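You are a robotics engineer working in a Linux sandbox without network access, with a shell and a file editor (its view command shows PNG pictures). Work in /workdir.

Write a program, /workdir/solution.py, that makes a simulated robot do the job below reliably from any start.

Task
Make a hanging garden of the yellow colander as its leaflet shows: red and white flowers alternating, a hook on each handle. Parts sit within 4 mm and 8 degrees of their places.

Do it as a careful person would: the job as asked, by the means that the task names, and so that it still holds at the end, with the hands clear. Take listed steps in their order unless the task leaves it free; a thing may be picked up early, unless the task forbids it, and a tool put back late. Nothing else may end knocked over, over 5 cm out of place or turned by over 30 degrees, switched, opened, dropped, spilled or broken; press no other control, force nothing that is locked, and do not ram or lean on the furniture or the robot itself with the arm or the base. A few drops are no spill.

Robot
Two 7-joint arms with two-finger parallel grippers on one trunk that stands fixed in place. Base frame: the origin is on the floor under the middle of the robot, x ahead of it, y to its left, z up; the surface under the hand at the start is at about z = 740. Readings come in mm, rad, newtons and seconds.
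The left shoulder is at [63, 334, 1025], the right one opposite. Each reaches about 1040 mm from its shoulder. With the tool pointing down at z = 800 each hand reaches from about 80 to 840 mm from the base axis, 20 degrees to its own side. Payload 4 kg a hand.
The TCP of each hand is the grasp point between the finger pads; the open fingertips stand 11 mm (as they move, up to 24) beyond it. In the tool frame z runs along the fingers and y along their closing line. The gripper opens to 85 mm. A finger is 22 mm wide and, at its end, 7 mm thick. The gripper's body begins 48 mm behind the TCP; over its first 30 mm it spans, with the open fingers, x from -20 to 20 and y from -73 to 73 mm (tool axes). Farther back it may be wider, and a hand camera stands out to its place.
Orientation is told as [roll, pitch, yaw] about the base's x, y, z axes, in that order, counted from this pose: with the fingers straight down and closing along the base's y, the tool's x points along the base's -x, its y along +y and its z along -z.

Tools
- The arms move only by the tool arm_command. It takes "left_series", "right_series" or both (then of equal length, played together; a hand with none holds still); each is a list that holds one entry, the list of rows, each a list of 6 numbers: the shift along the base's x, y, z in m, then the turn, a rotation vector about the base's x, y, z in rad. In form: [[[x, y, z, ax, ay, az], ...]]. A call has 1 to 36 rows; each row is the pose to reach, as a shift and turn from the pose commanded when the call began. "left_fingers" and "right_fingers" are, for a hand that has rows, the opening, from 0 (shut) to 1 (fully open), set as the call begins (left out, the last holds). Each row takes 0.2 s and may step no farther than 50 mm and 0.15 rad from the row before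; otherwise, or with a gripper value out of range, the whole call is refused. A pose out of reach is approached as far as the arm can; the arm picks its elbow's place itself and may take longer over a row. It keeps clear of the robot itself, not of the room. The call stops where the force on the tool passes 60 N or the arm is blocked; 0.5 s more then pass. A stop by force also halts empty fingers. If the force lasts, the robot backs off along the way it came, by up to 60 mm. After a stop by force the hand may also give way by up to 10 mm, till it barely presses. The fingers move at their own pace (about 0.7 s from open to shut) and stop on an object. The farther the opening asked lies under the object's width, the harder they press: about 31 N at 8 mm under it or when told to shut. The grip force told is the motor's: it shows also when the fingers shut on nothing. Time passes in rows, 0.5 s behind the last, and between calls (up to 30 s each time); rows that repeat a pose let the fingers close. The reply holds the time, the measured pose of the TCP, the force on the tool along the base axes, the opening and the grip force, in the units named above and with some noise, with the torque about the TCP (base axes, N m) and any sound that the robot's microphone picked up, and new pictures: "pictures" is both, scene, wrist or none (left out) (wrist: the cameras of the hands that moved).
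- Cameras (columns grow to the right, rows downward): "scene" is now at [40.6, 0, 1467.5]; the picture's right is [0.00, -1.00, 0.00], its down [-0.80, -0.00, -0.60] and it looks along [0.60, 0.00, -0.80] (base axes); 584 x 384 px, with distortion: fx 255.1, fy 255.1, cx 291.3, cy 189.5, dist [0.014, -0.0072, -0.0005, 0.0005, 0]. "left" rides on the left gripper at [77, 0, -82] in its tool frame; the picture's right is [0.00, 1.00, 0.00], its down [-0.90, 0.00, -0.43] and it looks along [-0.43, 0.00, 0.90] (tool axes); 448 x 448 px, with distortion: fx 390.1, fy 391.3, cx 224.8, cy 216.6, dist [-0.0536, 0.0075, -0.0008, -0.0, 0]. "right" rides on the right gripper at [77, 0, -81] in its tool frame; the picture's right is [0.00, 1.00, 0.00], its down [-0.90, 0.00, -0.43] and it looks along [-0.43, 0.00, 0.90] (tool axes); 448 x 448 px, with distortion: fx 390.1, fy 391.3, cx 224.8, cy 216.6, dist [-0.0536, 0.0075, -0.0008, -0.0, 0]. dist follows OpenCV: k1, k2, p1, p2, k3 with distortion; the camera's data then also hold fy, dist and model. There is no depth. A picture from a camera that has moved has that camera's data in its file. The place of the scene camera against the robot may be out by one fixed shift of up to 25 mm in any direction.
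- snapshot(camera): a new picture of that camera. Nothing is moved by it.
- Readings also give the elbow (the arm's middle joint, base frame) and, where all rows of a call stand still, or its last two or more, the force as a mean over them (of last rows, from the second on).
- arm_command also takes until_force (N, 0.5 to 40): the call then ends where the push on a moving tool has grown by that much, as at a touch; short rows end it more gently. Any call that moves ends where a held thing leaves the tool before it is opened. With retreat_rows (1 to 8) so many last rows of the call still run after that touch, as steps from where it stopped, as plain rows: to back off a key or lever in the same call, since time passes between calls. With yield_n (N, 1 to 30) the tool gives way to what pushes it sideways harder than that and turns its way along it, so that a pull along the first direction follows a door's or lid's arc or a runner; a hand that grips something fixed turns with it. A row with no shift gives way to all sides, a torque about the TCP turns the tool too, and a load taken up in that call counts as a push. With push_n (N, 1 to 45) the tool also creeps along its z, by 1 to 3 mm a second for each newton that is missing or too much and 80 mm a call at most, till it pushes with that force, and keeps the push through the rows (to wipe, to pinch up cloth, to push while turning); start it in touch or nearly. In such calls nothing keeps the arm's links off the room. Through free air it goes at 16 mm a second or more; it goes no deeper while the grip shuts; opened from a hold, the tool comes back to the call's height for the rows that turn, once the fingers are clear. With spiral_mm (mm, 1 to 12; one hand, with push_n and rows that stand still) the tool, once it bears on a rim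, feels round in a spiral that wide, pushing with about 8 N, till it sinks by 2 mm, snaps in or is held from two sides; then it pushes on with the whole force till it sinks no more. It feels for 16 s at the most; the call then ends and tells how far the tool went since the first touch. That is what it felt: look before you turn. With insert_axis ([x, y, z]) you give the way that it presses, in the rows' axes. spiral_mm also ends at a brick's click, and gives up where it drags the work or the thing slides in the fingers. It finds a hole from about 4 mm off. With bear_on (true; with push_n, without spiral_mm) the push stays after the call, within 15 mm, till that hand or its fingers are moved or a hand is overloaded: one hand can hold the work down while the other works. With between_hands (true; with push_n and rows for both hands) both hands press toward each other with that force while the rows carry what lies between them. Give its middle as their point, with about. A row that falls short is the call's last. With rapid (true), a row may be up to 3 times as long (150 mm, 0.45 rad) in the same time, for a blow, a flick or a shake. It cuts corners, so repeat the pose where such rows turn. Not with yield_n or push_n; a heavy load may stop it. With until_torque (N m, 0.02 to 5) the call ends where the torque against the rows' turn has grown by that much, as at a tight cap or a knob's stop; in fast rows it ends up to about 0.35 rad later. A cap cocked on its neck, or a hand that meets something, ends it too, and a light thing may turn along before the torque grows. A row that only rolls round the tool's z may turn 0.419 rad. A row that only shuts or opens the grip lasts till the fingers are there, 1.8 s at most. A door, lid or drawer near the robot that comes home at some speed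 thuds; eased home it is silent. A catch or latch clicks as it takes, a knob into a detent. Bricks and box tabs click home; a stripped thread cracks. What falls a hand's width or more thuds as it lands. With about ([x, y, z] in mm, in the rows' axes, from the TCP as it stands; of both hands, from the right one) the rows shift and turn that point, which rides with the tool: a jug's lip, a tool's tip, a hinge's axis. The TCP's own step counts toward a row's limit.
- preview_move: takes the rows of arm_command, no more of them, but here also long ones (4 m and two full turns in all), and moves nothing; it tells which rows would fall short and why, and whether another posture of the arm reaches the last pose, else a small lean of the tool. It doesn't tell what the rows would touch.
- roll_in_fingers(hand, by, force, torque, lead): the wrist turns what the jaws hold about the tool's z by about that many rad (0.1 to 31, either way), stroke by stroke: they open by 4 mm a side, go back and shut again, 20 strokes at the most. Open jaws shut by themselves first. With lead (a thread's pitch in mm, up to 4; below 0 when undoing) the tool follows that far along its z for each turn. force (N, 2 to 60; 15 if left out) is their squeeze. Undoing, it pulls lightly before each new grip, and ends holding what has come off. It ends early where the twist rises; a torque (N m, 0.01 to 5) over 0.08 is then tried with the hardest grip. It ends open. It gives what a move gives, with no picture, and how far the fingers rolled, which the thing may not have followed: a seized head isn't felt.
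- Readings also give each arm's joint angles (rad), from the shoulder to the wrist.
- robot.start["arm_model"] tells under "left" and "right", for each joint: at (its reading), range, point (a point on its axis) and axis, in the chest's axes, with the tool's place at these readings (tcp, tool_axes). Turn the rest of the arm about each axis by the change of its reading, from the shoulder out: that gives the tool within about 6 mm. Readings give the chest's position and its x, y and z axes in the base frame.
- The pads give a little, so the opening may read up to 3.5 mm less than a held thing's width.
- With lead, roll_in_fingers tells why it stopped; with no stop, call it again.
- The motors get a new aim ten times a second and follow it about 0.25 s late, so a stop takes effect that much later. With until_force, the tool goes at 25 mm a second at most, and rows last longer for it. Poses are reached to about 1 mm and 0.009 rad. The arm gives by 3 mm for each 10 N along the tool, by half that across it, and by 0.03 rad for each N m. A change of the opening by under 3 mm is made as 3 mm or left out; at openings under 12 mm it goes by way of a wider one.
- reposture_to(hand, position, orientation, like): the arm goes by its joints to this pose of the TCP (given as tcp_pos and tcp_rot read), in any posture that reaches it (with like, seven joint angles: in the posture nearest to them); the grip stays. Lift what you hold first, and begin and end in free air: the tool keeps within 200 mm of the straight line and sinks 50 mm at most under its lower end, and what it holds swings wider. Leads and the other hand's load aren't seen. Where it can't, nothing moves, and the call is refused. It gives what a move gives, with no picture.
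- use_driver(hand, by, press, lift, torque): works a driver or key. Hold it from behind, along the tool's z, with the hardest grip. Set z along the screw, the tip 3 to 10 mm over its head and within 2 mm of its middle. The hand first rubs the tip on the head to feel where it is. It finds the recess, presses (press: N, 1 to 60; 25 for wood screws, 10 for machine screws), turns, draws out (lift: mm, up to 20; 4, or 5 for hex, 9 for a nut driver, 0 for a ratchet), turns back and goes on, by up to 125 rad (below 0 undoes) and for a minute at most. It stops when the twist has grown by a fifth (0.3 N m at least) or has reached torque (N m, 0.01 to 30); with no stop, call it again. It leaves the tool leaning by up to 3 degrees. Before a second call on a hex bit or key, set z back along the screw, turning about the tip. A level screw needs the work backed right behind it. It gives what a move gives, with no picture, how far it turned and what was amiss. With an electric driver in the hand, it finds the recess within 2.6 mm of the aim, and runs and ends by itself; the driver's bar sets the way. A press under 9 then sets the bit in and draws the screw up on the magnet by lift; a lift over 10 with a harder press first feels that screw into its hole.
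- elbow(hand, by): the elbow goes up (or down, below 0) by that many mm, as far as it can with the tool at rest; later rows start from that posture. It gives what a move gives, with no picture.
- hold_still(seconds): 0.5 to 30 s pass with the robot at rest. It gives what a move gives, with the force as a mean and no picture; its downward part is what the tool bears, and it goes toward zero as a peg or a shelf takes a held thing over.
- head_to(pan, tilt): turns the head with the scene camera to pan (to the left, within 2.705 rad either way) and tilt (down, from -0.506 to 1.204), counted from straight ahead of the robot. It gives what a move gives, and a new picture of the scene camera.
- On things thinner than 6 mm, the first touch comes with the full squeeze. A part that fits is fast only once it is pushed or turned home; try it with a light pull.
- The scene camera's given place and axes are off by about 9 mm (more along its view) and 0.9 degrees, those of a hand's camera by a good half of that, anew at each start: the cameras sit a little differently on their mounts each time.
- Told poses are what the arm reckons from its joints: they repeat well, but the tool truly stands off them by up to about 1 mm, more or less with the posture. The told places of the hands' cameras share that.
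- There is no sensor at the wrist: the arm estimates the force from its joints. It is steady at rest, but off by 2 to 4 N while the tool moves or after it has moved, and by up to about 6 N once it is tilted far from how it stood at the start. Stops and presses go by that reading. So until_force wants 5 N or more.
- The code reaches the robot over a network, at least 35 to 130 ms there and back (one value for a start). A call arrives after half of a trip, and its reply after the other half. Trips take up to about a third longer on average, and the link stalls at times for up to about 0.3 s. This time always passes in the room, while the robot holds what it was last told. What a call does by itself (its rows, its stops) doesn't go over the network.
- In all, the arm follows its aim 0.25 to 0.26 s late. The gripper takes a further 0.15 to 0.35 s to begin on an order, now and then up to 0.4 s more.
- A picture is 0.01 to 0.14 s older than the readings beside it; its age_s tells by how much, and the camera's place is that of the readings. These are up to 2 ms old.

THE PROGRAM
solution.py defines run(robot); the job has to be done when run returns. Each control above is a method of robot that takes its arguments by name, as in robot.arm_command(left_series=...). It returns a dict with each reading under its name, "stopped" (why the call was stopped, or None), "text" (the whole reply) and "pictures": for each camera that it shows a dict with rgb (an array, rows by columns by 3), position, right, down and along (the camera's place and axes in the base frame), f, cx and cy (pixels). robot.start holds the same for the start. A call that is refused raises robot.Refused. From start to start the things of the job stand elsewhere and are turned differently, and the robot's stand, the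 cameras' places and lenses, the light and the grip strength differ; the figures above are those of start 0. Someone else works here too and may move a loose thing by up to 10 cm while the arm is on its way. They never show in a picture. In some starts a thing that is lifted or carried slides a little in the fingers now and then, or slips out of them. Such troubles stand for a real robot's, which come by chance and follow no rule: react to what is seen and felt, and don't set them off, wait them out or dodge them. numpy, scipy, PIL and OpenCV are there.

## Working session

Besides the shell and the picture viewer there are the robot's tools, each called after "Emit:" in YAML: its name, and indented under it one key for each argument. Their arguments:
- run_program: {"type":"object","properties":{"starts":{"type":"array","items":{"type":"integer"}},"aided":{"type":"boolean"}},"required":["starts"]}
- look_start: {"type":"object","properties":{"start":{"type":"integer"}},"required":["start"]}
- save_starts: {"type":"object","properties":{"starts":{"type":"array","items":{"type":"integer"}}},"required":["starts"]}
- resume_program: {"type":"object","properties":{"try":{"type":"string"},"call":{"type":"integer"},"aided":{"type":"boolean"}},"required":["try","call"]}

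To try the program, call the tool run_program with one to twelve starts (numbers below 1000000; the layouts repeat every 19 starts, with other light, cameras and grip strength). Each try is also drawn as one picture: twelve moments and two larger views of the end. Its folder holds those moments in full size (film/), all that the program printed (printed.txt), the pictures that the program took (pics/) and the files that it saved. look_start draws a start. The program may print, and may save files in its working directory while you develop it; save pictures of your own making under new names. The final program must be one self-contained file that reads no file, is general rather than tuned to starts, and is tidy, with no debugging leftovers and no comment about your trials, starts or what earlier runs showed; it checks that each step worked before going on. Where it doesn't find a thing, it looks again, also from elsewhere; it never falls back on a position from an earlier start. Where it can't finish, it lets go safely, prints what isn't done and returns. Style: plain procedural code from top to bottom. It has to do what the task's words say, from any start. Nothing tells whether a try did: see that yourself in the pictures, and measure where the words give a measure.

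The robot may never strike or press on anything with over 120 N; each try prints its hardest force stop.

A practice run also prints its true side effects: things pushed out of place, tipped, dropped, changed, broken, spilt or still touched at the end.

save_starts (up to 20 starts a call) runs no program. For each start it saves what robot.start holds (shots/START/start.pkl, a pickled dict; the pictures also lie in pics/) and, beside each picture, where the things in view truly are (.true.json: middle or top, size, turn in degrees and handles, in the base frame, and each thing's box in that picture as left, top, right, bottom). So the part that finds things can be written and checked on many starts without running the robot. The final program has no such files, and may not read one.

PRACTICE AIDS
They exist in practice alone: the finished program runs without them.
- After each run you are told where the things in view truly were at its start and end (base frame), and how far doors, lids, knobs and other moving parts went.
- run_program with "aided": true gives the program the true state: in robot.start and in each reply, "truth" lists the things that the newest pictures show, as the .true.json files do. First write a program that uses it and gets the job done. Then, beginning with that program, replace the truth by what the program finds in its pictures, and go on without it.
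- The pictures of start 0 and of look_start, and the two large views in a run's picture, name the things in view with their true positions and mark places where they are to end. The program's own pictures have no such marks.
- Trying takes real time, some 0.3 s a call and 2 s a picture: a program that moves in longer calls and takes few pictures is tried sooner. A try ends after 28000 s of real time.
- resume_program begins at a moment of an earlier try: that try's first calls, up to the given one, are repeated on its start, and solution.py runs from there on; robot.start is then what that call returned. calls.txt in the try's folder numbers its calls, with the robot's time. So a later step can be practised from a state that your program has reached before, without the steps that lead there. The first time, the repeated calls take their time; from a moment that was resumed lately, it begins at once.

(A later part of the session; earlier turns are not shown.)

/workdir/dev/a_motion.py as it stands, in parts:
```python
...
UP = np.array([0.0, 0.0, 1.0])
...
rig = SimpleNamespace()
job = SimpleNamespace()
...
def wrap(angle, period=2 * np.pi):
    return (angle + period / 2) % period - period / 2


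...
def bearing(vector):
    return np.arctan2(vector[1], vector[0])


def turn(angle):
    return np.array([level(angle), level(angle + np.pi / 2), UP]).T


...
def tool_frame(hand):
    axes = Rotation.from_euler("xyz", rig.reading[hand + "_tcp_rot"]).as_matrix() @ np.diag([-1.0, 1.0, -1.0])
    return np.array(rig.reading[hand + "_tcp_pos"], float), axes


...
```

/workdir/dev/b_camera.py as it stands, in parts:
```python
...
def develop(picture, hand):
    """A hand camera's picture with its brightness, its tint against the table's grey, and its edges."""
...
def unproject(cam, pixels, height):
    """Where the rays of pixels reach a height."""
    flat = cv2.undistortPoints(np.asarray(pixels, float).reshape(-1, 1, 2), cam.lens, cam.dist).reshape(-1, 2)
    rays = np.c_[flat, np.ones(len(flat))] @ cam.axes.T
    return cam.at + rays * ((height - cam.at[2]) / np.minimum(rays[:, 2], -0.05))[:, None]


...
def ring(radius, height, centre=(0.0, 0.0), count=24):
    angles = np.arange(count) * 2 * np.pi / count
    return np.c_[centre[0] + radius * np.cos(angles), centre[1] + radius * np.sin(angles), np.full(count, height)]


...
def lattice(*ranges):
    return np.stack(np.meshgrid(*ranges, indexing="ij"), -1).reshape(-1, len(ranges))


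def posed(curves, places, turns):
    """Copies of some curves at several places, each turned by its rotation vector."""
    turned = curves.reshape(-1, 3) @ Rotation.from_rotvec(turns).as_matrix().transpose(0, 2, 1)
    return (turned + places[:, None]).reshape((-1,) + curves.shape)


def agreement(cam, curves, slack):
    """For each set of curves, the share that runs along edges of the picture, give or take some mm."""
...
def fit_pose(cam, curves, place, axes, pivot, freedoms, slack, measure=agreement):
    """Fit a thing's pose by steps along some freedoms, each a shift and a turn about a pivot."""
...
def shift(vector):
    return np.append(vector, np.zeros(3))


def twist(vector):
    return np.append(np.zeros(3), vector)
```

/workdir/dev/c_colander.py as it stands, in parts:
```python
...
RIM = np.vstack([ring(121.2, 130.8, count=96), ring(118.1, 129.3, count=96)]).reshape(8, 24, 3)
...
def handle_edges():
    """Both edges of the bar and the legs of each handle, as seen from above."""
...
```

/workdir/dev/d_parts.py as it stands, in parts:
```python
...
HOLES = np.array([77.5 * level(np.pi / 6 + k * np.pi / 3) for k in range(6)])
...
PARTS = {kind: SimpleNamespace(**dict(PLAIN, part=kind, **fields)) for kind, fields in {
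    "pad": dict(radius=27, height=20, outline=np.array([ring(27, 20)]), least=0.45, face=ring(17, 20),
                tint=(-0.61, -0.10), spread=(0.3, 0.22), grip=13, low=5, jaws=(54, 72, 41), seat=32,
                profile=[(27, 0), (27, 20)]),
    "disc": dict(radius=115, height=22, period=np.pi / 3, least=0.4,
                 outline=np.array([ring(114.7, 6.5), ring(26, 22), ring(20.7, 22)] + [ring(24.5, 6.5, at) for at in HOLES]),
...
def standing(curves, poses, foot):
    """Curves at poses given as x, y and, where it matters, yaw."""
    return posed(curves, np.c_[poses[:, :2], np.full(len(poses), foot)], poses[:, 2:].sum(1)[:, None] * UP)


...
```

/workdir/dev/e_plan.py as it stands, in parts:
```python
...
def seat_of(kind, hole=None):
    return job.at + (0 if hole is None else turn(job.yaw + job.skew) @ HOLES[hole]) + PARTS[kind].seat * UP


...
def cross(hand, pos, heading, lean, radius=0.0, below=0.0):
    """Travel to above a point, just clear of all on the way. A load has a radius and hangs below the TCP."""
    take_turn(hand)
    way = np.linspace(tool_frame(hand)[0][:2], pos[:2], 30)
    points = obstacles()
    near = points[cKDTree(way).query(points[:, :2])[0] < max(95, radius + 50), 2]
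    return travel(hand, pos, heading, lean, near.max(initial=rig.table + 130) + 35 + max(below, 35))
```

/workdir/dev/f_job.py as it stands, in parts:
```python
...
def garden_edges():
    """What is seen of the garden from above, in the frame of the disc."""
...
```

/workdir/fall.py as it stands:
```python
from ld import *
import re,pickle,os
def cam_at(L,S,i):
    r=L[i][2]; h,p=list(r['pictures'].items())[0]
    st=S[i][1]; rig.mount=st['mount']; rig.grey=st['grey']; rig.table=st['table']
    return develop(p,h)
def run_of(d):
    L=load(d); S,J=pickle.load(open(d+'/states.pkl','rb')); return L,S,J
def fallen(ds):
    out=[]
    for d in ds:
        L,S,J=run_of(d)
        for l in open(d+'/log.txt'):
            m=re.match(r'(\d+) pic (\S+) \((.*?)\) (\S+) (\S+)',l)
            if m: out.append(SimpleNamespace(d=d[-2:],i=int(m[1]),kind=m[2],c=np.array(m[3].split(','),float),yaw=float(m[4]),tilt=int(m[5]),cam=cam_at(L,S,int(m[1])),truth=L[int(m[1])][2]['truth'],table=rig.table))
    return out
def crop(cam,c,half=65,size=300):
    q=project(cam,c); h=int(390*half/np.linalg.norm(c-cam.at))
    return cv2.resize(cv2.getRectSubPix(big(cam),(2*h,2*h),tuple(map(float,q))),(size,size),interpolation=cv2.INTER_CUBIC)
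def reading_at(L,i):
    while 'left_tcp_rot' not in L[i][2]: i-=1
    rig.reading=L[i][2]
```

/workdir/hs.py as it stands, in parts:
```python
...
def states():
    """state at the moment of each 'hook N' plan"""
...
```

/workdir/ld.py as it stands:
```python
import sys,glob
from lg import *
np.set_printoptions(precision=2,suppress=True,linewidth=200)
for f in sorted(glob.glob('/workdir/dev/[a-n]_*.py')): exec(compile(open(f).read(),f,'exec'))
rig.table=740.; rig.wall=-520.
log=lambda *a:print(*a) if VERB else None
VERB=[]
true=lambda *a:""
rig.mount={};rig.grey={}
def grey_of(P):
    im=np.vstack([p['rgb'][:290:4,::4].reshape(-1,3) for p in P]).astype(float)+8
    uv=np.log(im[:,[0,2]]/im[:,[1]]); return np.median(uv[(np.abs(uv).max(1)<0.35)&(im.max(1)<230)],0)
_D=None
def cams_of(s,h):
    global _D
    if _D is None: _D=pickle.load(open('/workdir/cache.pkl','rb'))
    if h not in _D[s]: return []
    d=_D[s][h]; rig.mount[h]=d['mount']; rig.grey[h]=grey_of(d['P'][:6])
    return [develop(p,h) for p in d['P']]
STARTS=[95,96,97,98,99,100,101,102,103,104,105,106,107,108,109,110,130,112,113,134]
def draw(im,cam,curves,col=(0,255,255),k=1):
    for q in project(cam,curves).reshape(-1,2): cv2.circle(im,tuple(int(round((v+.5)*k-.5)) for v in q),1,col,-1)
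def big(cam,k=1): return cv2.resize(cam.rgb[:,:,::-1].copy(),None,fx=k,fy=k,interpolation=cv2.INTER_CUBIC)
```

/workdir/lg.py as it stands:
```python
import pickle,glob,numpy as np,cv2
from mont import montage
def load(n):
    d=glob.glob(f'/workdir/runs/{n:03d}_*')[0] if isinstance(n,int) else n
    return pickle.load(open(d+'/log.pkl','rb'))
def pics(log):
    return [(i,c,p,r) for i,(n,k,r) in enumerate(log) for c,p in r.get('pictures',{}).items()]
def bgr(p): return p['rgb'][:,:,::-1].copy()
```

```bash
cd /workdir && cat > acc2.py <<'EOF'
from ld import *
import json,os
from PIL import Image
def cam_of(f):
    p=json.load(open(f[:-4]+'.json')); p={k:(np.array(v) if isinstance(v,list) else v) for k,v in p.items()}
    p['rgb']=np.array(Image.open(f).convert('RGB')); h='left' if 'left' in f else 'right'
    rig.mount[h]=np.zeros(6); rig.grey[h]=np.zeros(2); return develop(p,h)
def pics(d): return sorted([f for f in glob.glob(d+'/pics/*.png') if 'scene' not in f],key=lambda f:int(os.path.basename(f).split('_')[0]))
def colander(cam,guess):
    curves=np.vstack([RIM,handle_edges()])
    P=lattice(np.arange(-16,17,2),np.arange(-16,17,2),[0])+(*guess[:2],0)
    p=P[agreement(cam,standing(RIM,P,740),1.5).argmax()]
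    Y=np.c_[np.tile(p[:2],(180,1)),np.radians(np.arange(180))]
    p=Y[agreement(cam,standing(handle_edges(),Y,740),1.5).argmax()]
    at=np.array([*p[:2],740.])
    place,axes,s=fit_pose(cam,curves,at,turn(p[2]),at,[shift((1,0,0)),shift((0,1,0)),shift((0,0,3)),twist(0.01*UP)],1.2)
    return place,axes,s
def measure(d):
    f=pics(d)[-3]; cam=cam_of(f)
    place,axes,s=colander(cam,unproject(cam,[[224.8,216.6]],840)[0])
    offs=[]
    for h in HOLES:
        seat=place+axes@h+90*UP
        p,_,sc=fit_pose(cam,ring(28.2,54,count=48)[None],seat,np.eye(3),seat,[shift((1.3,0,0)),shift((0,1.3,0))],1.0)
        offs.append(complex(*(p-seat)[:2]))
    offs=np.array(offs); H=np.array([complex(*(axes@h)[:2]) for h in HOLES])
    m=offs.mean(); z=((offs-m)/H).mean(); rest=offs-m-z*H
    seat=place+155*UP
    p,_,sc=fit_pose(cam,PARTS['stopper'].outline,seat,np.eye(3),seat,[shift((1.3,0,0)),shift((0,1.3,0))],1.0)
    return dict(s=s,worst=np.abs(offs).max(),m=m,skew=np.degrees(z.imag),rad=z.real*77.5,rest=np.abs(rest).max(),stop=complex(*(p-seat)[:2]),yaw=np.degrees(bearing(axes[:,0])))
if __name__=='__main__':
  for d in sys.argv[1:]:
    if 'finished' not in open(d+'/printed.txt').read(): continue
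    r=measure(d)
    print(d[5:],'fit %.2f yaw %.1f worst pot %.1f | mean (%.1f %.1f) skew %.2f radial %.1f rest %.1f | stopper (%.1f %.1f)'%(r['s'],r['yaw'],r['worst'],r['m'].real,r['m'].imag,r['skew'],r['rad'],r['rest'],r['stop'].real,r['stop'].imag))
EOF
python acc2.py runs/064* runs/061*
```

```text
064_start119 fit 0.61 yaw 177.1 worst pot 4.8 | mean (0.5 -0.0) skew -0.06 radial 2.3 rest 3.4 | stopper (0.6 1.2)
064_start120 fit 0.55 yaw 114.9 worst pot 5.5 | mean (-0.2 -1.2) skew -0.78 radial 2.0 rest 3.0 | stopper (-1.0 -0.7)
064_start121 fit 0.56 yaw 87.3 worst pot 3.6 | mean (0.5 -0.2) skew -0.26 radial -0.4 rest 3.2 | stopper (-0.4 0.6)
064_start122 fit 0.58 yaw 87.7 worst pot 4.4 | mean (1.4 1.2) skew -0.08 radial 1.4 rest 2.7 | stopper (0.4 0.3)
064_start123 fit 0.49 yaw 164.9 worst pot 4.5 | mean (1.1 -2.2) skew 0.41 radial 1.3 rest 4.1 | stopper (1.0 -2.3)
064_start124 fit 0.50 yaw 0.8 worst pot 4.2 | mean (2.4 -0.1) skew 0.40 radial -0.3 rest 2.8 | stopper (2.8 -2.2)
064_start125 fit 0.59 yaw 174.9 worst pot 5.3 | mean (1.1 -2.2) skew -0.08 radial 1.7 rest 3.4 | stopper (0.3 -2.3)
064_start126 fit 0.51 yaw 90.6 worst pot 3.2 | mean (1.6 -0.2) skew 0.04 radial 0.2 rest 2.3 | stopper (1.5 0.3)
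064_start127 fit 0.48 yaw 103.7 worst pot 3.3 | mean (0.9 -0.6) skew 0.14 radial -0.3 rest 3.7 | stopper (-0.4 -1.6)
064_start128 fit 0.55 yaw 155.9 worst pot 4.0 | mean (0.3 -0.2) skew 0.11 radial 0.3 rest 4.0 | stopper (0.4 0.7)
064_start129 fit 0.65 yaw 1.1 worst pot 4.6 | mean (0.9 -0.3) skew 0.22 radial 0.6 rest 3.5 | stopper (1.6 -1.4)
064_start131 fit 0.62 yaw 177.9 worst pot 3.5 | mean (-0.1 -0.0) skew 0.90 radial 0.4 rest 3.3 | stopper (2.5 -1.1)
061_start116 fit 0.57 yaw 3.7 worst pot 5.2 | mean (0.9 0.6) skew 0.68 radial 1.5 rest 2.9 | stopper (-1.4 1.8)
061_start117 fit 0.53 yaw 90.4 worst pot 5.3 | mean (1.6 -1.1) skew -0.83 radial -0.1 rest 3.4 | stopper (-1.4 -1.9)
061_start118 fit 0.51 yaw 0.2 worst pot 5.1 | mean (1.0 -0.5) skew 0.13 radial 0.6 rest 5.5 | stopper (0.1 -2.2)
061_start87 fit 0.52 yaw 175.0 worst pot 4.6 | mean (-0.3 0.1) skew 0.91 radial 1.7 rest 3.5 | stopper (0.0 -0.8)
061_start88 fit 0.56 yaw 90.1 worst pot 4.7 | mean (1.0 -0.5) skew -0.35 radial 1.2 rest 3.2 | stopper (2.9 1.4)
061_start89 fit 0.57 yaw 103.0 worst pot 4.9 | mean (2.2 -1.5) skew -0.35 radial -0.6 rest 2.4 | stopper (2.6 0.0)
061_start90 fit 0.37 yaw 156.6 worst pot 3.7 | mean (0.0 -0.1) skew -1.01 radial -0.3 rest 3.4 | stopper (2.0 -1.9)
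061_start91 fit 0.55 yaw -0.0 worst pot 4.7 | mean (0.4 0.3) skew 1.14 radial 1.9 rest 3.0 | stopper (1.2 1.4)
061_start92 fit 0.58 yaw 170.8 worst pot 5.5 | mean (0.7 -0.9) skew 1.06 radial 0.7 rest 3.9 | stopper (2.3 -2.0)
061_start93 fit 0.50 yaw 177.0 worst pot 4.9 | mean (0.7 -0.8) skew 1.44 radial 1.5 rest 3.1 | stopper (-0.6 2.2)
061_start94 fit 0.44 yaw 5.5 worst pot 5.0 | mean (1.7 -0.4) skew 0.44 radial 2.4 rest 3.6 | stopper (2.1 0.0)
```

```bash
cd /workdir && cat > acc3.py <<'EOF'
from fall import *
XY=[shift((0.8,0,0)),shift((0,0.8,0))]
def split(cam):
    rimc=np.vstack([RIM,handle_edges()])
    p,a,s=fit_pose(cam,rimc,job.at,turn(job.yaw),job.at,XY+[shift(1.0*UP),twist(0.008*UP)],1.0)
    hs=agreement(cam,posed(handle_edges().reshape(2,-1,24,3),p[None],Rotation.from_matrix(a).as_rotvec()[None])[0],0.5)
    g=garden_edges()[4:-2]
    q,b,t=fit_pose(cam,g,p,turn(job.yaw+job.skew),p,XY+[twist(0.008*UP)],1.0)
    return p,bearing(a[:,0]),s,hs,q,bearing(b[:,0]),t
for d in sys.argv[1:]:
    L,S,J=run_of(d); print(d); seen=-1
    first=S[[k for k in sorted(S) if ('pad',None) in S[k][0]['done']][0]][0]
    ks=sorted(S)
    for k,k2 in zip(ks,ks[1:]):
        j,j2=S[k][0],S[k2][0]
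        if len(j2['done'])>len(j['done']) and j2['done'][-1][0] in('disc','cup','pot'):
            vars(job).update(j); job.done=j2['done']; cam=cam_at(L,S,k)
            p,y,s,hs,q,y2,t=split(cam)
            T=L[k][2].get('truth') or []; c=[x for x in T if 'colander' in x['name']]; e=[x for x in T if 'cork' in x['name']]
            tr=' T (%d %d) %d'%(*(np.array(e[0]['centre'])-c[0]['centre'])[:2],(e[0]['yaw']-c[0]['yaw']+30)%60-30) if c and e else ''
            print('  %3d %-5s %s rim-first (%4.1f %4.1f %4.1f) %5.2f s %.2f h %.2f %.2f| disc-rim (%4.1f %4.1f) %5.2f  disc-first yaw %5.2f t %.2f'%(k,job.done[-1][0],cam.hand[0],*(p-first['at']),np.degrees(wrap(y-first['yaw'])),s,*hs,*(q-p)[:2],np.degrees(wrap(y2-y)),np.degrees(wrap(y2-first['yaw'])),t)+tr)
EOF
python acc3.py runs/033_start{19,20,27,32,33,35,37} runs/046_start6{2,3,4,6,7}
```

```text
runs/033_start19
  145 disc  l rim-first ( 0.6  0.2 -1.7)  0.01 s 0.36 h 0.35 0.19| disc-rim (-1.2 -0.8) -0.27  disc-first yaw -0.26 t 0.47 T (-1 -1) 0
  173 cup   l rim-first ( 0.2 -0.4  0.4)  0.09 s 0.38 h 0.23 0.57| disc-rim (-0.5 -0.5) -0.34  disc-first yaw -0.24 t 0.57 T (-1 -1) 0
  202 pot   r rim-first (-0.7  0.2 -0.3) -0.89 s 0.24 h 0.49 0.00| disc-rim (-0.5 -0.6) -1.12  disc-first yaw -2.01 t 0.25 T (0 -1) 0
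  229 pot   r rim-first (-1.8 -0.6 -3.5) -0.54 s 0.13 h 0.14 0.00| disc-rim (-0.1  0.4)  0.83  disc-first yaw  0.28 t 0.19 T (0 -1) 0
  259 pot   r rim-first ( 1.5  1.1  0.1)  1.25 s 0.20 h 0.43 0.00| disc-rim ( 0.5 -3.0) -1.70  disc-first yaw -0.45 t 0.19 T (0 -1) 0
  286 pot   r rim-first (-1.5 -0.5 -2.4)  0.47 s 0.18 h 0.00 0.24| disc-rim ( 0.4 -2.0) -2.34  disc-first yaw -1.87 t 0.19 T (0 -2) 0
  311 pot   r rim-first (-1.1  0.2 -0.4) -0.20 s 0.17 h 0.22 0.00| disc-rim ( 2.1 -1.3) -0.77  disc-first yaw -0.97 t 0.28 T (0 -2) 0
  337 pot   r rim-first ( 1.0 -0.6 -2.5) -1.20 s 0.22 h 0.00 0.43| disc-rim ( 0.9 -1.6)  0.40  disc-first yaw -0.80 t 0.21 T (0 -2) 0
runs/033_start20
  161 disc  l rim-first ( 0.7  0.6  0.5) -0.19 s 0.33 h 0.19 0.18| disc-rim (-0.1  0.5)  0.02  disc-first yaw -0.17 t 0.61 T (0 0) 0
  221 cup   l rim-first ( 0.4  0.1  0.7) -0.00 s 0.41 h 0.12 0.56| disc-rim ( 0.0  0.5) -0.20  disc-first yaw -0.20 t 0.61 T (0 0) 0
  250 pot   r rim-first (-0.4 -0.5 -3.4)  0.47 s 0.15 h 0.11 0.03| disc-rim (-0.9 -0.6)  0.94  disc-first yaw  1.41 t 0.19 T (0 0) 0
  283 pot   r rim-first ( 3.3  0.1 -1.3)  0.92 s 0.21 h 0.36 0.00| disc-rim (-0.4 -0.5)  0.48  disc-first yaw  1.40 t 0.31 T (0 0) 0
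  310 pot   r rim-first (-1.5 -1.2 -0.5)  1.10 s 0.26 h 0.00 0.45| disc-rim ( 0.1  0.0)  1.00  disc-first yaw  2.11 t 0.38 T (1 -1) 0
  338 pot   r rim-first ( 3.1  4.0 -1.2)  1.57 s 0.28 h 0.55 0.00| disc-rim ( 1.0 -1.0)  0.40  disc-first yaw  1.98 t 0.26 T (1 -1) 0
  366 pot   r rim-first (-1.5  1.4 -3.2)  1.04 s 0.31 h 0.00 0.71| disc-rim ( 2.0 -0.3)  1.64  disc-first yaw  2.68 t 0.20 T (1 -1) 0
  400 pot   r rim-first (-0.7 -1.7  1.1)  1.22 s 0.43 h 0.34 0.55| disc-rim ( 2.2  1.3)  1.19  disc-first yaw  2.41 t 0.39 T (1 -1) 0
runs/033_start27
  134 disc  l rim-first (-0.2 -0.2 -0.4) -1.04 s 0.26 h 0.11 0.02| disc-rim (-0.4 -0.1)  0.65  disc-first yaw -0.39 t 0.54 T (0 -1) 0
  160 cup   l rim-first (-0.0 -0.7 -0.4)  0.45 s 0.41 h 0.22 0.37| disc-rim (-0.3  0.1) -0.84  disc-first yaw -0.39 t 0.60 T (0 -1) 0
  215 pot   l rim-first ( 0.7 -0.0 -2.2)  0.28 s 0.25 h 0.49 0.00| disc-rim (-1.5 -0.4) -0.66  disc-first yaw -0.39 t 0.37 T (0 -1) 0
  242 pot   r rim-first (-0.2 -3.4 -3.2) -0.19 s 0.12 h 0.05 0.01| disc-rim (-1.9  0.5)  2.29  disc-first yaw  2.10 t 0.20 T (0 -1) 0
  270 pot   r rim-first ( 2.5  0.5  0.0)  2.17 s 0.24 h 0.44 0.00| disc-rim (-0.1 -1.1) -0.41  disc-first yaw  1.76 t 0.28 T (0 0) 0
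  296 pot   r rim-first (-2.1 -1.0  0.8)  2.03 s 0.22 h 0.00 0.34| disc-rim (-0.4 -0.4) -0.41  disc-first yaw  1.62 t 0.33 T (0 0) 0
  326 pot   r rim-first (-3.0  3.0 -2.9)  3.37 s 0.10 h 0.00 0.00| disc-rim (-0.3 -0.3) -1.15  disc-first yaw  2.22 t 0.20 T (-1 -1) 0
  399 pot   r rim-first (-1.0  0.6  1.2)  1.35 s 0.29 h 0.00 0.39| disc-rim (-1.2 -1.2)  1.42  disc-first yaw  2.77 t 0.43 T (-1 -1) 0
runs/033_start32
  134 disc  l rim-first ( 0.0 -0.1  0.0) -0.18 s 0.39 h 0.05 0.59| disc-rim (-0.5  0.2) -0.22  disc-first yaw -0.40 t 0.55 T (0 0) 0
  159 cup   l rim-first (-0.1 -0.1  0.2)  0.30 s 0.40 h 0.11 0.57| disc-rim (-0.3  0.3) -0.66  disc-first yaw -0.37 t 0.48 T (0 0) 0
  188 pot   r rim-first (-0.9 -1.4 -1.6)  0.72 s 0.19 h 0.04 0.20| disc-rim (-1.7  1.0) -1.56  disc-first yaw -0.85 t 0.22 T (0 0) 0
  212 pot   r rim-first (-0.5 -0.4 -0.9) -0.82 s 0.25 h 0.51 0.00| disc-rim (-0.3 -1.0)  0.04  disc-first yaw -0.78 t 0.23 T (0 0) 0
  238 pot   r rim-first (-1.2 -0.2  0.2) -0.70 s 0.24 h 0.00 0.42| disc-rim ( 0.5 -0.2) -0.87  disc-first yaw -1.57 t 0.22 T (0 0) 0
  264 pot   r rim-first ( 1.1  1.1 -1.8)  0.99 s 0.25 h 0.48 0.00| disc-rim (-1.4 -2.5) -1.65  disc-first yaw -0.66 t 0.17 T (0 0) 0
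  289 pot   r rim-first (-0.4 -0.7  0.2) -0.82 s 0.31 h 0.00 0.65| disc-rim (-0.1  0.2)  0.27  disc-first yaw -0.55 t 0.25 T (0 0) 0
  314 pot   r rim-first (-0.7  0.1 -0.6) -0.08 s 0.37 h 0.15 0.43| disc-rim ( 1.0 -1.1) -0.27  disc-first yaw -0.35 t 0.42 T (0 0) 0
runs/033_start33
  212 disc  l rim-first (-0.4  0.1 -0.4) -0.16 s 0.37 h 0.24 0.30| disc-rim ( 0.6  0.4) -0.18  disc-first yaw -0.34 t 0.57 T (0 0) 0
  240 cup   l rim-first (-0.2 -0.0 -0.2) -0.63 s 0.47 h 0.53 0.32| disc-rim ( 0.3  0.6)  0.35  disc-first yaw -0.28 t 0.54 T (0 0) 0
  269 pot   r rim-first (-0.7 -1.3  1.7)  0.96 s 0.24 h 0.00 0.42| disc-rim ( 1.5 -0.0)  0.22  disc-first yaw  1.19 t 0.27 T (0 0) 0
  306 pot   r rim-first ( 0.1 -0.8  1.7)  0.80 s 0.18 h 0.03 0.14| disc-rim (-0.1  1.2) -0.69  disc-first yaw  0.11 t 0.34 T (0 0) 0
  333 pot   r rim-first (-1.2 -0.3  1.2) -1.02 s 0.25 h 0.00 0.54| disc-rim ( 1.0 -0.2)  1.32  disc-first yaw  0.31 t 0.19 T (0 0) 0
  361 pot   r rim-first ( 0.3 -0.4  1.2) -0.99 s 0.22 h 0.37 0.00| disc-rim ( 0.1  1.4)  1.28  disc-first yaw  0.29 t 0.25 T (0 0) 0
  387 pot   r rim-first (-1.1  0.7  1.2)  0.28 s 0.22 h 0.08 0.11| disc-rim ( 0.5 -0.1)  0.46  disc-first yaw  0.74 t 0.34 T (0 0) 0
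  411 pot   r rim-first ( 0.1 -0.3  1.7)  0.19 s 0.44 h 0.25 0.61| disc-rim ( 0.2  0.7)  0.55  disc-first yaw  0.74 t 0.47 T (0 0) 0
runs/033_start35
  133 disc  l rim-first (-0.7 -0.1 -0.7) -0.66 s 0.37 h 0.50 0.05| disc-rim (-0.2  0.2)  0.92  disc-first yaw  0.26 t 0.56 T (0 0) 1
  186 cup   l rim-first (-0.3 -0.1 -0.8) -0.27 s 0.51 h 0.43 0.58| disc-rim (-0.1  0.1)  0.54  disc-first yaw  0.27 t 0.53 T (0 0) 1
  212 pot   l rim-first (-0.3 -0.6 -0.7) -1.82 s 0.18 h 0.18 0.05| disc-rim (-0.7  0.1)  2.01  disc-first yaw  0.19 t 0.37 T (0 0) 1
  240 pot   l rim-first (-0.7 -0.3  0.1)  0.30 s 0.30 h 0.00 0.71| disc-rim (-0.4 -0.2) -0.19  disc-first yaw  0.11 t 0.25 T (0 0) 1
  265 pot   l rim-first ( 0.1 -0.3 -0.0) -0.74 s 0.19 h 0.25 0.00| disc-rim (-0.8  0.5)  1.14  disc-first yaw  0.40 t 0.35 T (0 0) 1
  324 pot   r rim-first (-0.5 -0.2  1.0) -0.51 s 0.28 h 0.13 0.45| disc-rim (-1.2  0.0)  0.47  disc-first yaw -0.04 t 0.41 T (0 0) 1
  351 pot   r rim-first (-0.2 -0.3  1.2) -0.36 s 0.23 h 0.42 0.02| disc-rim (-0.9 -0.4)  0.75  disc-first yaw  0.39 t 0.40 T (0 0) 1
  407 pot   l rim-first ( 0.4  0.1 -0.9) -0.34 s 0.41 h 0.26 0.47| disc-rim (-1.4 -0.2)  0.42  disc-first yaw  0.09 t 0.41 T (0 0) 1
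runs/033_start37
  177 disc  l rim-first (-0.1 -0.3 -1.8) -0.64 s 0.39 h 0.29 0.37| disc-rim (-0.6 -0.3)  1.09  disc-first yaw  0.45 t 0.56 T (-1 0) 1
  200 cup   l rim-first (-0.5 -0.7 -1.7) -0.52 s 0.44 h 0.56 0.24| disc-rim (-0.7 -0.1)  0.93  disc-first yaw  0.41 t 0.56 T (-1 0) 1
  227 pot   r rim-first ( 1.5 -1.6  3.3)  0.85 s 0.26 h 0.48 0.00| disc-rim (-0.5 -0.8) -0.26  disc-first yaw  0.58 t 0.31 T (0 -1) 1
  253 pot   r rim-first ( 1.1 -1.2  3.0) -0.91 s 0.26 h 0.57 0.00| disc-rim (-0.4 -0.7)  1.19  disc-first yaw  0.28 t 0.29 T (0 -1) 1
  295 pot   r rim-first (-0.2 -3.1 -3.9)  1.10 s 0.09 h 0.03 0.00| disc-rim ( 3.3 -1.4) -0.51  disc-first yaw  0.59 t 0.15 T (0 -1) 1
  321 pot   r rim-first ( 2.4 -0.4 -3.6)  1.27 s 0.14 h 0.12 0.05| disc-rim (-1.0 -1.6) -1.25  disc-first yaw  0.02 t 0.15 T (0 -1) 1
  347 pot   r rim-first ( 1.2  0.6 -1.8)  0.23 s 0.18 h 0.00 0.24| disc-rim (-1.5 -0.4)  1.30  disc-first yaw  1.53 t 0.23 T (0 -1) 1
  373 pot   r rim-first ( 2.4 -1.5  3.1)  0.21 s 0.46 h 0.67 0.20| disc-rim (-0.7 -0.6)  0.67  disc-first yaw  0.88 t 0.42 T (0 -1) 1
runs/046_start62
  178 disc  l rim-first (-2.2  0.7 -2.3)  0.82 s 0.19 h 0.07 0.00| disc-rim ( 2.6 -0.0) -0.28  disc-first yaw  0.54 t 0.39
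  202 cup   l rim-first (-0.1 -0.1  0.5) -0.02 s 0.41 h 0.54 0.14| disc-rim ( 0.2  0.7)  0.63  disc-first yaw  0.62 t 0.51
  225 pot   l rim-first (-0.5 -0.6  1.1)  0.73 s 0.29 h 0.00 0.58| disc-rim ( 0.8  1.1) -0.21  disc-first yaw  0.52 t 0.32
  249 pot   l rim-first (-0.4  0.3 -1.6) -0.23 s 0.24 h 0.00 0.49| disc-rim ( 0.6 -1.0)  0.84  disc-first yaw  0.62 t 0.33
  277 pot   r rim-first (-0.1  0.7 -0.4) -0.60 s 0.23 h 0.00 0.46| disc-rim (-0.4  0.5)  0.95  disc-first yaw  0.36 t 0.18
  305 pot   r rim-first ( 0.2 -0.6  1.1) -0.36 s 0.19 h 0.32 0.00| disc-rim ( 0.3  0.6)  0.76  disc-first yaw  0.39 t 0.28
  331 pot   r rim-first ( 1.6 -0.1 -1.7) -0.62 s 0.13 h 0.02 0.02| disc-rim (-0.2 -0.5)  1.00  disc-first yaw  0.39 t 0.23
  359 pot   r rim-first ( 1.4 -0.6  0.7)  0.34 s 0.20 h 0.23 0.10| disc-rim (-0.3  0.4)  0.08  disc-first yaw  0.42 t 0.31
runs/046_start63
  140 disc  l rim-first ( 0.0  0.3 -1.5)  0.09 s 0.40 h 0.20 0.54| disc-rim (-0.3  0.4) -0.34  disc-first yaw -0.26 t 0.57
  163 cup   l rim-first ( 0.2  0.3 -1.7)  0.06 s 0.43 h 0.27 0.50| disc-rim (-0.4  0.4) -0.35  disc-first yaw -0.29 t 0.56
  191 pot   l rim-first (-0.3 -0.2 -2.2) -0.91 s 0.19 h 0.26 -0.00| disc-rim (-0.7  0.3)  0.69  disc-first yaw -0.22 t 0.34
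  223 pot   r rim-first ( 0.1  0.7 -0.6)  0.53 s 0.22 h 0.38 0.00| disc-rim (-0.4 -0.9) -0.98  disc-first yaw -0.45 t 0.21
  251 pot   r rim-first ( 0.6  0.8  0.7) -0.10 s 0.21 h 0.00 0.29| disc-rim (-1.5  1.0) -0.20  disc-first yaw -0.30 t 0.42
  276 pot   r rim-first (-2.0  4.1 -2.2)  0.27 s 0.28 h 0.62 0.00| disc-rim ( 1.8 -1.5) -0.34  disc-first yaw -0.07 t 0.24
  303 pot   r rim-first ( 1.4  1.1  0.2) -0.55 s 0.26 h 0.00 0.48| disc-rim (-1.2  0.6)  0.46  disc-first yaw -0.08 t 0.34
  329 pot   r rim-first (-1.0  1.4  0.6)  0.23 s 0.29 h 0.23 0.33| disc-rim ( 0.9  0.6) -0.18  disc-first yaw  0.05 t 0.39
runs/046_start64
  148 disc  l rim-first ( 0.4 -0.5 -1.9)  0.08 s 0.38 h 0.35 0.28| disc-rim (-0.6 -0.4) -0.07  disc-first yaw  0.01 t 0.52
  174 cup   l rim-first (-0.3  0.0 -0.4)  0.37 s 0.43 h 0.34 0.40| disc-rim ( 0.2 -0.6) -0.43  disc-first yaw -0.06 t 0.63
  199 pot   l rim-first ( 0.0  0.0 -1.1) -0.44 s 0.25 h 0.53 0.00| disc-rim ( 0.1 -0.8)  0.36  disc-first yaw -0.08 t 0.23
  223 pot   l rim-first (-1.3 -1.1 -3.5) -0.24 s 0.15 h 0.11 0.00| disc-rim (-0.4  1.3)  0.63  disc-first yaw  0.39 t 0.25
  253 pot   r rim-first ( 0.5  1.7 -2.6)  0.30 s 0.25 h 0.48 -0.00| disc-rim ( 1.8 -2.9) -0.44  disc-first yaw -0.14 t 0.24
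  277 pot   r rim-first (-1.6  0.1 -2.9)  0.58 s 0.24 h 0.00 0.43| disc-rim ( 2.1  1.0) -0.11  disc-first yaw  0.47 t 0.22
  302 pot   r rim-first (-1.2  3.1 -2.4)  0.59 s 0.16 h 0.12 0.03| disc-rim ( 2.7 -1.3)  0.43  disc-first yaw  1.02 t 0.24
  327 pot   r rim-first (-1.0  2.1  1.0)  0.41 s 0.27 h 0.00 0.32| disc-rim ( 1.8 -1.5)  0.29  disc-first yaw  0.70 t 0.41
runs/046_start66
  141 disc  l rim-first (-0.0 -0.1  0.2)  0.04 s 0.35 h 0.10 0.22| disc-rim ( 0.2  0.0) -0.11  disc-first yaw -0.07 t 0.58
  166 cup   l rim-first (-0.2 -0.0  0.2) -0.06 s 0.51 h 0.33 0.55| disc-rim ( 0.5 -0.1) -0.10  disc-first yaw -0.15 t 0.61
  198 pot   r rim-first (-0.8 -0.3  1.2)  0.62 s 0.27 h 0.00 0.45| disc-rim ( 0.1 -0.2) -0.68  disc-first yaw -0.05 t 0.33
  227 pot   r rim-first ( 1.7 -1.4 -3.2)  0.81 s 0.11 h 0.00 0.08| disc-rim (-1.9  1.1)  0.35  disc-first yaw  1.16 t 0.23
  262 pot   r rim-first (-0.8  1.0  2.9) -1.41 s 0.27 h 0.00 0.51| disc-rim ( 0.7 -0.7)  1.15  disc-first yaw -0.26 t 0.27
  285 pot   r rim-first (-2.7 -0.7 -2.4)  0.19 s 0.23 h 0.39 0.00| disc-rim ( 2.3  2.3)  0.74  disc-first yaw  0.93 t 0.23
  310 pot   r rim-first ( 2.2 -1.2 -1.2)  1.05 s 0.37 h 0.10 0.57| disc-rim (-0.7  2.8) -1.21  disc-first yaw -0.16 t 0.34
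  336 pot   r rim-first (-0.2  0.1  0.7)  0.30 s 0.26 h 0.30 0.00| disc-rim ( 0.1  0.7)  0.08  disc-first yaw  0.38 t 0.36
runs/046_start67
  139 disc  l rim-first (-0.2 -0.1 -0.8) -0.07 s 0.39 h 0.37 0.24| disc-rim ( 0.1 -0.1) -0.14  disc-first yaw -0.21 t 0.63
  166 cup   l rim-first (-0.3  0.1 -1.2) -0.12 s 0.50 h 0.56 0.31| disc-rim ( 0.1  0.0) -0.17  disc-first yaw -0.29 t 0.62
  198 pot   r rim-first (-0.4  0.5  2.0)  0.84 s 0.29 h 0.49 0.00| disc-rim ( 0.5  0.3) -0.85  disc-first yaw -0.01 t 0.29
  224 pot   r rim-first (-0.4  1.3  0.2) -0.13 s 0.21 h 0.42 0.00| disc-rim ( 0.9 -0.1) -0.75  disc-first yaw -0.88 t 0.22
  250 pot   r rim-first (-0.2  1.0 -0.9)  1.90 s 0.11 h 0.07 0.00| disc-rim ( 0.3 -0.4) -1.65  disc-first yaw  0.25 t 0.18
  274 pot   r rim-first ( 1.7  0.8 -2.0) -0.65 s 0.13 h 0.01 0.00| disc-rim (-2.2  0.0)  0.16  disc-first yaw -0.49 t 0.24
  300 pot   r rim-first (-0.2  2.6 -1.8)  0.70 s 0.21 h 0.00 0.33| disc-rim ( 0.0 -0.2) -0.91  disc-first yaw -0.21 t 0.22
  360 pot   r rim-first (-0.7  2.6 -1.5)  1.39 s 0.22 h 0.00 0.35| disc-rim (-1.2 -0.1) -2.85  disc-first yaw -1.46 t 0.26
```

```bash
cd /workdir && cat > acc4.py <<'EOF'
from fall import *
rows=[]
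for d in sys.argv[1:]:
    L,S,J=run_of(d); ks=sorted(S)
    kk=[k for k in ks if ('cup',None) in S[k][0]['done']]
    if not kk: continue
    first=S[[k for k in ks if ('pad',None) in S[k][0]['done']][0]][0]; out=[]
    for k0,k,k2,k3 in zip(ks,ks[1:],ks[2:],ks[3:]):
        j=S[k][0]; ld=j['load']
        if ld and ld.kind=='pot' and not S[k2][0]['load'] and len(S[k3][0]['done'])>len(j['done']):
            vars(job).update(j); cam=cam_at(L,S,k); reading_at(L,k); hole=S[k3][0]['done'][-1][1]
            pos,tool=tool_frame(ld.hand); foot=pos+tool@ld.foot; top=foot+54*UP
            p,a,s=fit_pose(cam,PARTS['pot'].outline,foot,tool@ld.axes,top,[shift(v) for v in np.eye(3)*0.8]+[twist(0.03*tool[:,1])],1.0)
            fwd=np.cross(tool[:,1],UP); fwd/=np.linalg.norm(fwd)
            e=p+a[:,2]*38-(foot+38*UP); tilt=np.degrees(a[:,2]@fwd)
            nominal=first['at']+turn(first['yaw'])@HOLES[hole]
            aim=seat_of('pot',hole)-nominal
            rows.append((e@fwd,e@tool[:,1],e[2],tilt,*aim[:2],s))
            out.append('%s[%4.1f %4.1f %4.1f %3.0f|%4.1f %4.1f]'%(ld.hand[0],*rows[-1][:6]))
    print(d[5:],' '.join(out))
R=np.array(rows); print(R.mean(0),R.std(0))
EOF
python acc4.py runs/033_start{19,20,27,32,33,35,37} runs/046_start* runs/062*
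```

```text
033_start19 r[ 0.3  0.8  0.6  -3| 0.1 -1.0] r[-2.2 -0.3  2.9   1|-0.6 -1.4] r[ 3.7  0.7 -0.2  -2| 0.0 -0.6] r[ 0.8  1.7  2.2   3|-1.1 -1.5] r[ 0.6  0.1  0.0  -5| 0.1  0.0] r[ 1.1  0.5  0.0  -1|-0.5 -0.5]
033_start20 r[ 1.9 -1.3  0.3  -5| 0.4  0.3] r[ 1.1  0.5 -0.6  -2| 0.1 -0.0] r[-0.4  1.5  2.1   1| 1.5  0.4] r[ 1.1 -0.7 -0.1  -1| 2.8  0.7] r[-0.4  0.9  0.5  -1| 2.1  0.6] r[-1.6  0.9  0.4   0| 1.0 -2.9]
033_start27 l[-0.7 -0.9  0.9   1|-0.0 -0.6] r[ 0.4 -0.7 -0.0  -4|-0.7 -0.7] r[ 1.2 -0.8  0.2  -4|-0.9 -1.6] r[ 0.7 -1.0  0.8  -3| 1.0 -0.3] r[ 1.8 -0.6 -1.4  -1|-1.2 -2.4] r[ 0.7 -0.6 -3.4  -2| 1.0 -1.6]
033_start32 r[ 0.4  1.7  2.0  -2|-0.4 -0.8] r[ 0.5  0.0  0.8  -1|-0.1 -0.6] r[-0.1  0.3  0.3  -2|-1.7 -1.0] r[ 2.9 -0.3 -0.6  -4|-0.2  0.3] r[ 1.1  0.1 -0.0  -2|-2.0 -0.1] r[ 0.5  0.9  1.0  -5|-0.9  0.2]
033_start33 r[-0.7 -0.0  0.9  -2|-0.1 -0.2] r[-2.4  0.3  3.1   1|-0.1 -0.4] r[ 0.5 -0.0  0.4  -4|-0.5 -0.4] r[ 2.6  0.7 -0.9  -6|-0.3 -0.6] r[ 0.9 -0.1  0.4  -4|-0.2  0.2] r[ 0.4 -0.5  2.4  -3|-0.1 -0.8]
033_start35 l[ 1.8 -0.3  1.1  -5|-1.1 -0.2] l[ 0.5  0.7 -0.4  -2|-1.0 -0.1] l[ 2.0  0.2 -2.2  -7|-1.1 -0.7] r[-0.7 -0.9  0.2   0|-1.2 -0.2] r[ 1.0  0.2  1.4  -3|-0.9 -0.8] l[ 0.7  0.1  0.5  -6|-0.8 -0.8]
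033_start37 r[ 0.2  1.3  2.5  -3|-0.9 -0.1] r[-0.4 -0.2  1.4  -2|-0.3 -0.5] r[ 3.3  0.4  0.3  -6|-1.2 -1.3] r[-1.2 -1.5  2.8   1| 0.5 -1.3] r[ 1.4  0.6 -1.5  -6| 0.1 -2.1] r[ 0.4  1.4  2.7  -2| 2.4 -2.2]
046_start62 l[-0.6 -1.0  1.6   4|-0.5  1.2] l[ 0.0  0.7 -1.2   1|-0.7  0.1] r[ 0.1 -0.2  0.9   0| 0.4  0.4] r[-0.3  1.5  1.9   2| 0.1 -0.3] r[-0.3 -1.6  1.6   2| 1.2  0.2] r[-1.3 -0.1  1.6   1| 1.2 -0.0]
046_start63 l[-1.3 -0.6  2.3   3|-0.0  0.1] r[-1.6 -0.4  1.3  -2| 0.4  0.2] r[-0.8  0.8  1.0  -4|-0.2  0.3] r[-1.4  0.7  2.4  -0|-0.2  1.3] r[-1.6  0.3  3.0   1|-0.6  1.4] r[ 1.2  0.2  1.1  -5|-0.0  1.8]
046_start64 l[ 0.0  1.4  1.4  -0|-0.1 -0.5] l[-0.3  0.0  1.1   1|-0.2 -0.5] r[ 3.6  0.9 -1.0  -6|-0.0 -0.4] r[ 1.4  0.6  0.2  -5|-0.1  0.3] r[-0.8  0.6  1.5  -2|-0.1  0.1] r[ 0.6  0.9  0.0  -4| 0.6  0.5]
046_start65 l[ 1.2  1.1  0.4   0|-0.7  0.1] l[ 0.1 -0.1 -0.0  -3|-0.3  0.5] r[ 0.7  0.4  0.1  -4| 0.1 -0.6] r[-0.9  0.3  2.3   0|-0.6 -1.4] r[ 0.4  0.2 -0.0  -7| 0.0 -1.0]
046_start66 r[ 0.6 -0.3  0.1  -4|-0.2 -0.1] r[-0.8  0.0  0.7  -3|-0.5 -0.2] r[ 1.1 -0.0  0.3  -4|-0.4 -0.1] r[ 1.9  0.0 -0.3   0|-0.6 -0.1] r[-0.5  0.4  2.1  -2| 0.2  0.5] r[ 1.5 -0.3  0.3  -4| 0.2  0.4]
046_start67 r[-0.4  0.3 -0.1  -6|-0.1 -0.1] r[ 1.1 -0.2  0.2  -6|-0.7  0.1] r[ 0.8  0.5  0.9  -6|-0.1  0.4] r[ 1.2  0.4  0.1  -5|-0.6  0.6] r[-0.5 -0.3  1.0  -4| 0.1  1.0] r[-0.2  0.3  1.2  -5| 0.5  1.0]
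046_start68 l[ 0.5  0.2  0.4  -0| 0.4  0.2] l[ 0.0  0.8  0.5   0| 0.4 -0.0] l[ 2.7  0.1 -2.0   1| 0.0 -0.2] r[ 0.3  0.3  1.2  -3|-0.2 -0.1] r[-2.4  0.6  2.7   2|-0.3 -0.3] r[ 1.0  0.4  1.1  -3|-0.1 -0.2]
046_start69 r[ 2.3  1.5  2.0  -2|-1.1 -0.2] r[-1.0 -0.6  2.9   3|-0.8 -0.2] r[-0.5 -0.0  2.1  -2|-1.2 -1.3] r[ 1.2  1.2  1.2   0| 0.2 -0.5] r[ 0.1  0.3  0.4  -4|-0.1 -1.3] r[ 1.3  0.7  1.6  -2| 0.8 -1.1]
046_start70 r[-1.6  0.3  1.3  -1|-0.4 -0.2] r[ 1.7  0.1 -1.6  -7|-0.3 -0.2] r[ 1.4 -0.4 -0.1  -5|-0.3  0.0] r[ 1.3 -0.7 -0.2  -3|-0.2  0.3] r[-0.8 -0.9  0.7  -0| 0.1  0.5] r[ 2.7 -0.2  0.3  -5| 0.1  0.2]
046_start71 r[-1.2  0.5  0.7  -3|-0.6  0.1] r[ 0.0  0.5  1.9  -0|-0.9 -0.2] r[-0.5  0.4  1.3  -3|-0.4 -0.3] r[-1.6  1.4  2.3  -1|-0.6 -0.2] r[-0.3  0.3  0.3  -5| 0.2  0.0] r[-0.3 -1.1  2.8   6| 0.6 -0.3]
046_start72 r[ 0.1  0.0  0.8   1|-0.6 -0.3] r[-0.3  0.6  1.2  -3|-0.8 -0.7] r[ 2.1 -0.8 -0.1  -5|-0.5 -0.5] r[ 1.0 -0.4 -0.1  -7|-0.5 -0.6] r[ 1.5  0.7  0.6  -6|-0.1 -0.3] r[-0.5  0.4 -0.1  -6| 0.1 -0.2]
046_start74 r[ 0.7  0.5  3.1  -1|-0.4 -0.1] r[-0.8 -0.6  2.4   2|-0.6 -0.4] r[ 1.4 -0.6  0.4  -5|-0.1  0.1] r[ 1.3 -0.4 -0.1  -4|-0.5 -0.5] r[-0.9 -0.1  1.0   0| 1.0  0.2] r[ 0.2 -0.1  0.8  -1| 1.2 -0.8]
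062_start114 r[ 0.1 -0.0  0.5  -5| 0.4 -0.3] r[-3.5 -0.3  1.0  -1| 0.5 -0.6] r[ 0.2  0.4 -0.2   0| 0.3 -0.7] r[-1.2  0.7  2.9   1| 1.3 -0.2] r[ 1.2 -0.1 -0.1  -5| 1.3 -0.8] l[ 1.2 -0.3 -1.2  -4| 1.8 -0.5]
[ 0.34  0.15  0.77 -2.24 -0.08 -0.28  0.48] [1.26 0.68 1.2  2.71 0.77 0.73 0.04]
```

```bash
cd /workdir && cat > acc5.py <<'EOF'
from fall import *
from collections import Counter
tot=Counter(); cnt=Counter()
for d in sys.argv[1:]:
    if not os.path.exists(d+'/states.pkl'): continue
    L,S,J=run_of(d); ks=sorted(S); prev=None; out=[]; n0=0
    for k,k2 in zip(ks,ks[1:]):
        j,j2=S[k][0],S[k2][0]
        if len(j2['done'])>len(j['done']) and j2['done'][-1][0]!='pad':
            T=L[k][2].get('truth') or []; c=[x for x in T if 'colander' in x['name']]; e=[x for x in T if 'cork' in x['name']]
            if not(c and e): continue
            now=np.array([*e[0]['centre'][:2],e[0]['yaw'],*c[0]['centre'][:2]]); kind=j2['done'][-1][0]; kind='flower' if kind in('red','white') else kind
            if prev is not None:
                ch=(now-prev+180)%360-180; cnt[kind]+=1; tot[kind]+=np.abs(ch[:3]).sum(); tot['c'+kind]+=np.abs(ch[3:]).sum()
                if np.abs(ch).sum(): out.append('%s%s'%(kind,ch.astype(int)))
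            prev=now
    if prev is not None: print(d[5:],' '.join(out))
print({k:(round(tot[k]/cnt[k],2),round(tot['c'+k]/cnt[k],2)) for k in cnt})
EOF
python acc5.py runs/028* runs/030* runs/033* runs/035*
```

```text
028_start2 cup[0 1 0 0 0] pot[ 1 -2 -1  0  0]
028_start3 pot[1 0 0 0 0]
028_start5 
028_start6 cup[-1  0  0  0  0] pot[1 1 0 0 0] pot[-1  0  0  0  0] pot[1 0 0 0 0]
028_start7 
030_start10 pot[ 1 -1  0  0  0]
030_start11 pot[0 0 1 0 0]
030_start12 pot[ 1 -1  0  0 -1]
030_start2 pot[0 1 0 0 0] pot[ 1 -1 -1  0  0]
030_start3 
030_start4 pot[-1  0  0  0  0]
030_start5 
030_start9 
033_start19 pot[1 0 0 0 0] pot[ 0 -1  0  0  0]
033_start20 pot[ 1 -1  0  0  0]
033_start27 pot[0 1 0 0 0] pot[-1 -1  0  0  0]
033_start32 
033_start33 
033_start34 
033_start35 
033_start36 
033_start37 pot[ 1 -1  0  0  0]
035_start1 pot[0 1 1 0 0]
035_start2 
035_start3 
035_start5 cup[-36 -51 -53  10   1] pot[ 3  2 -3  0  0]
035_start7 
035_start9 
{'cup': (np.float64(5.68), np.float64(0.44)), 'pot': (np.float64(0.27), np.float64(0.01)), 'flower': (np.float64(0.0), np.float64(0.0)), 'stopper': (np.float64(0.0), np.float64(0.0))}
```

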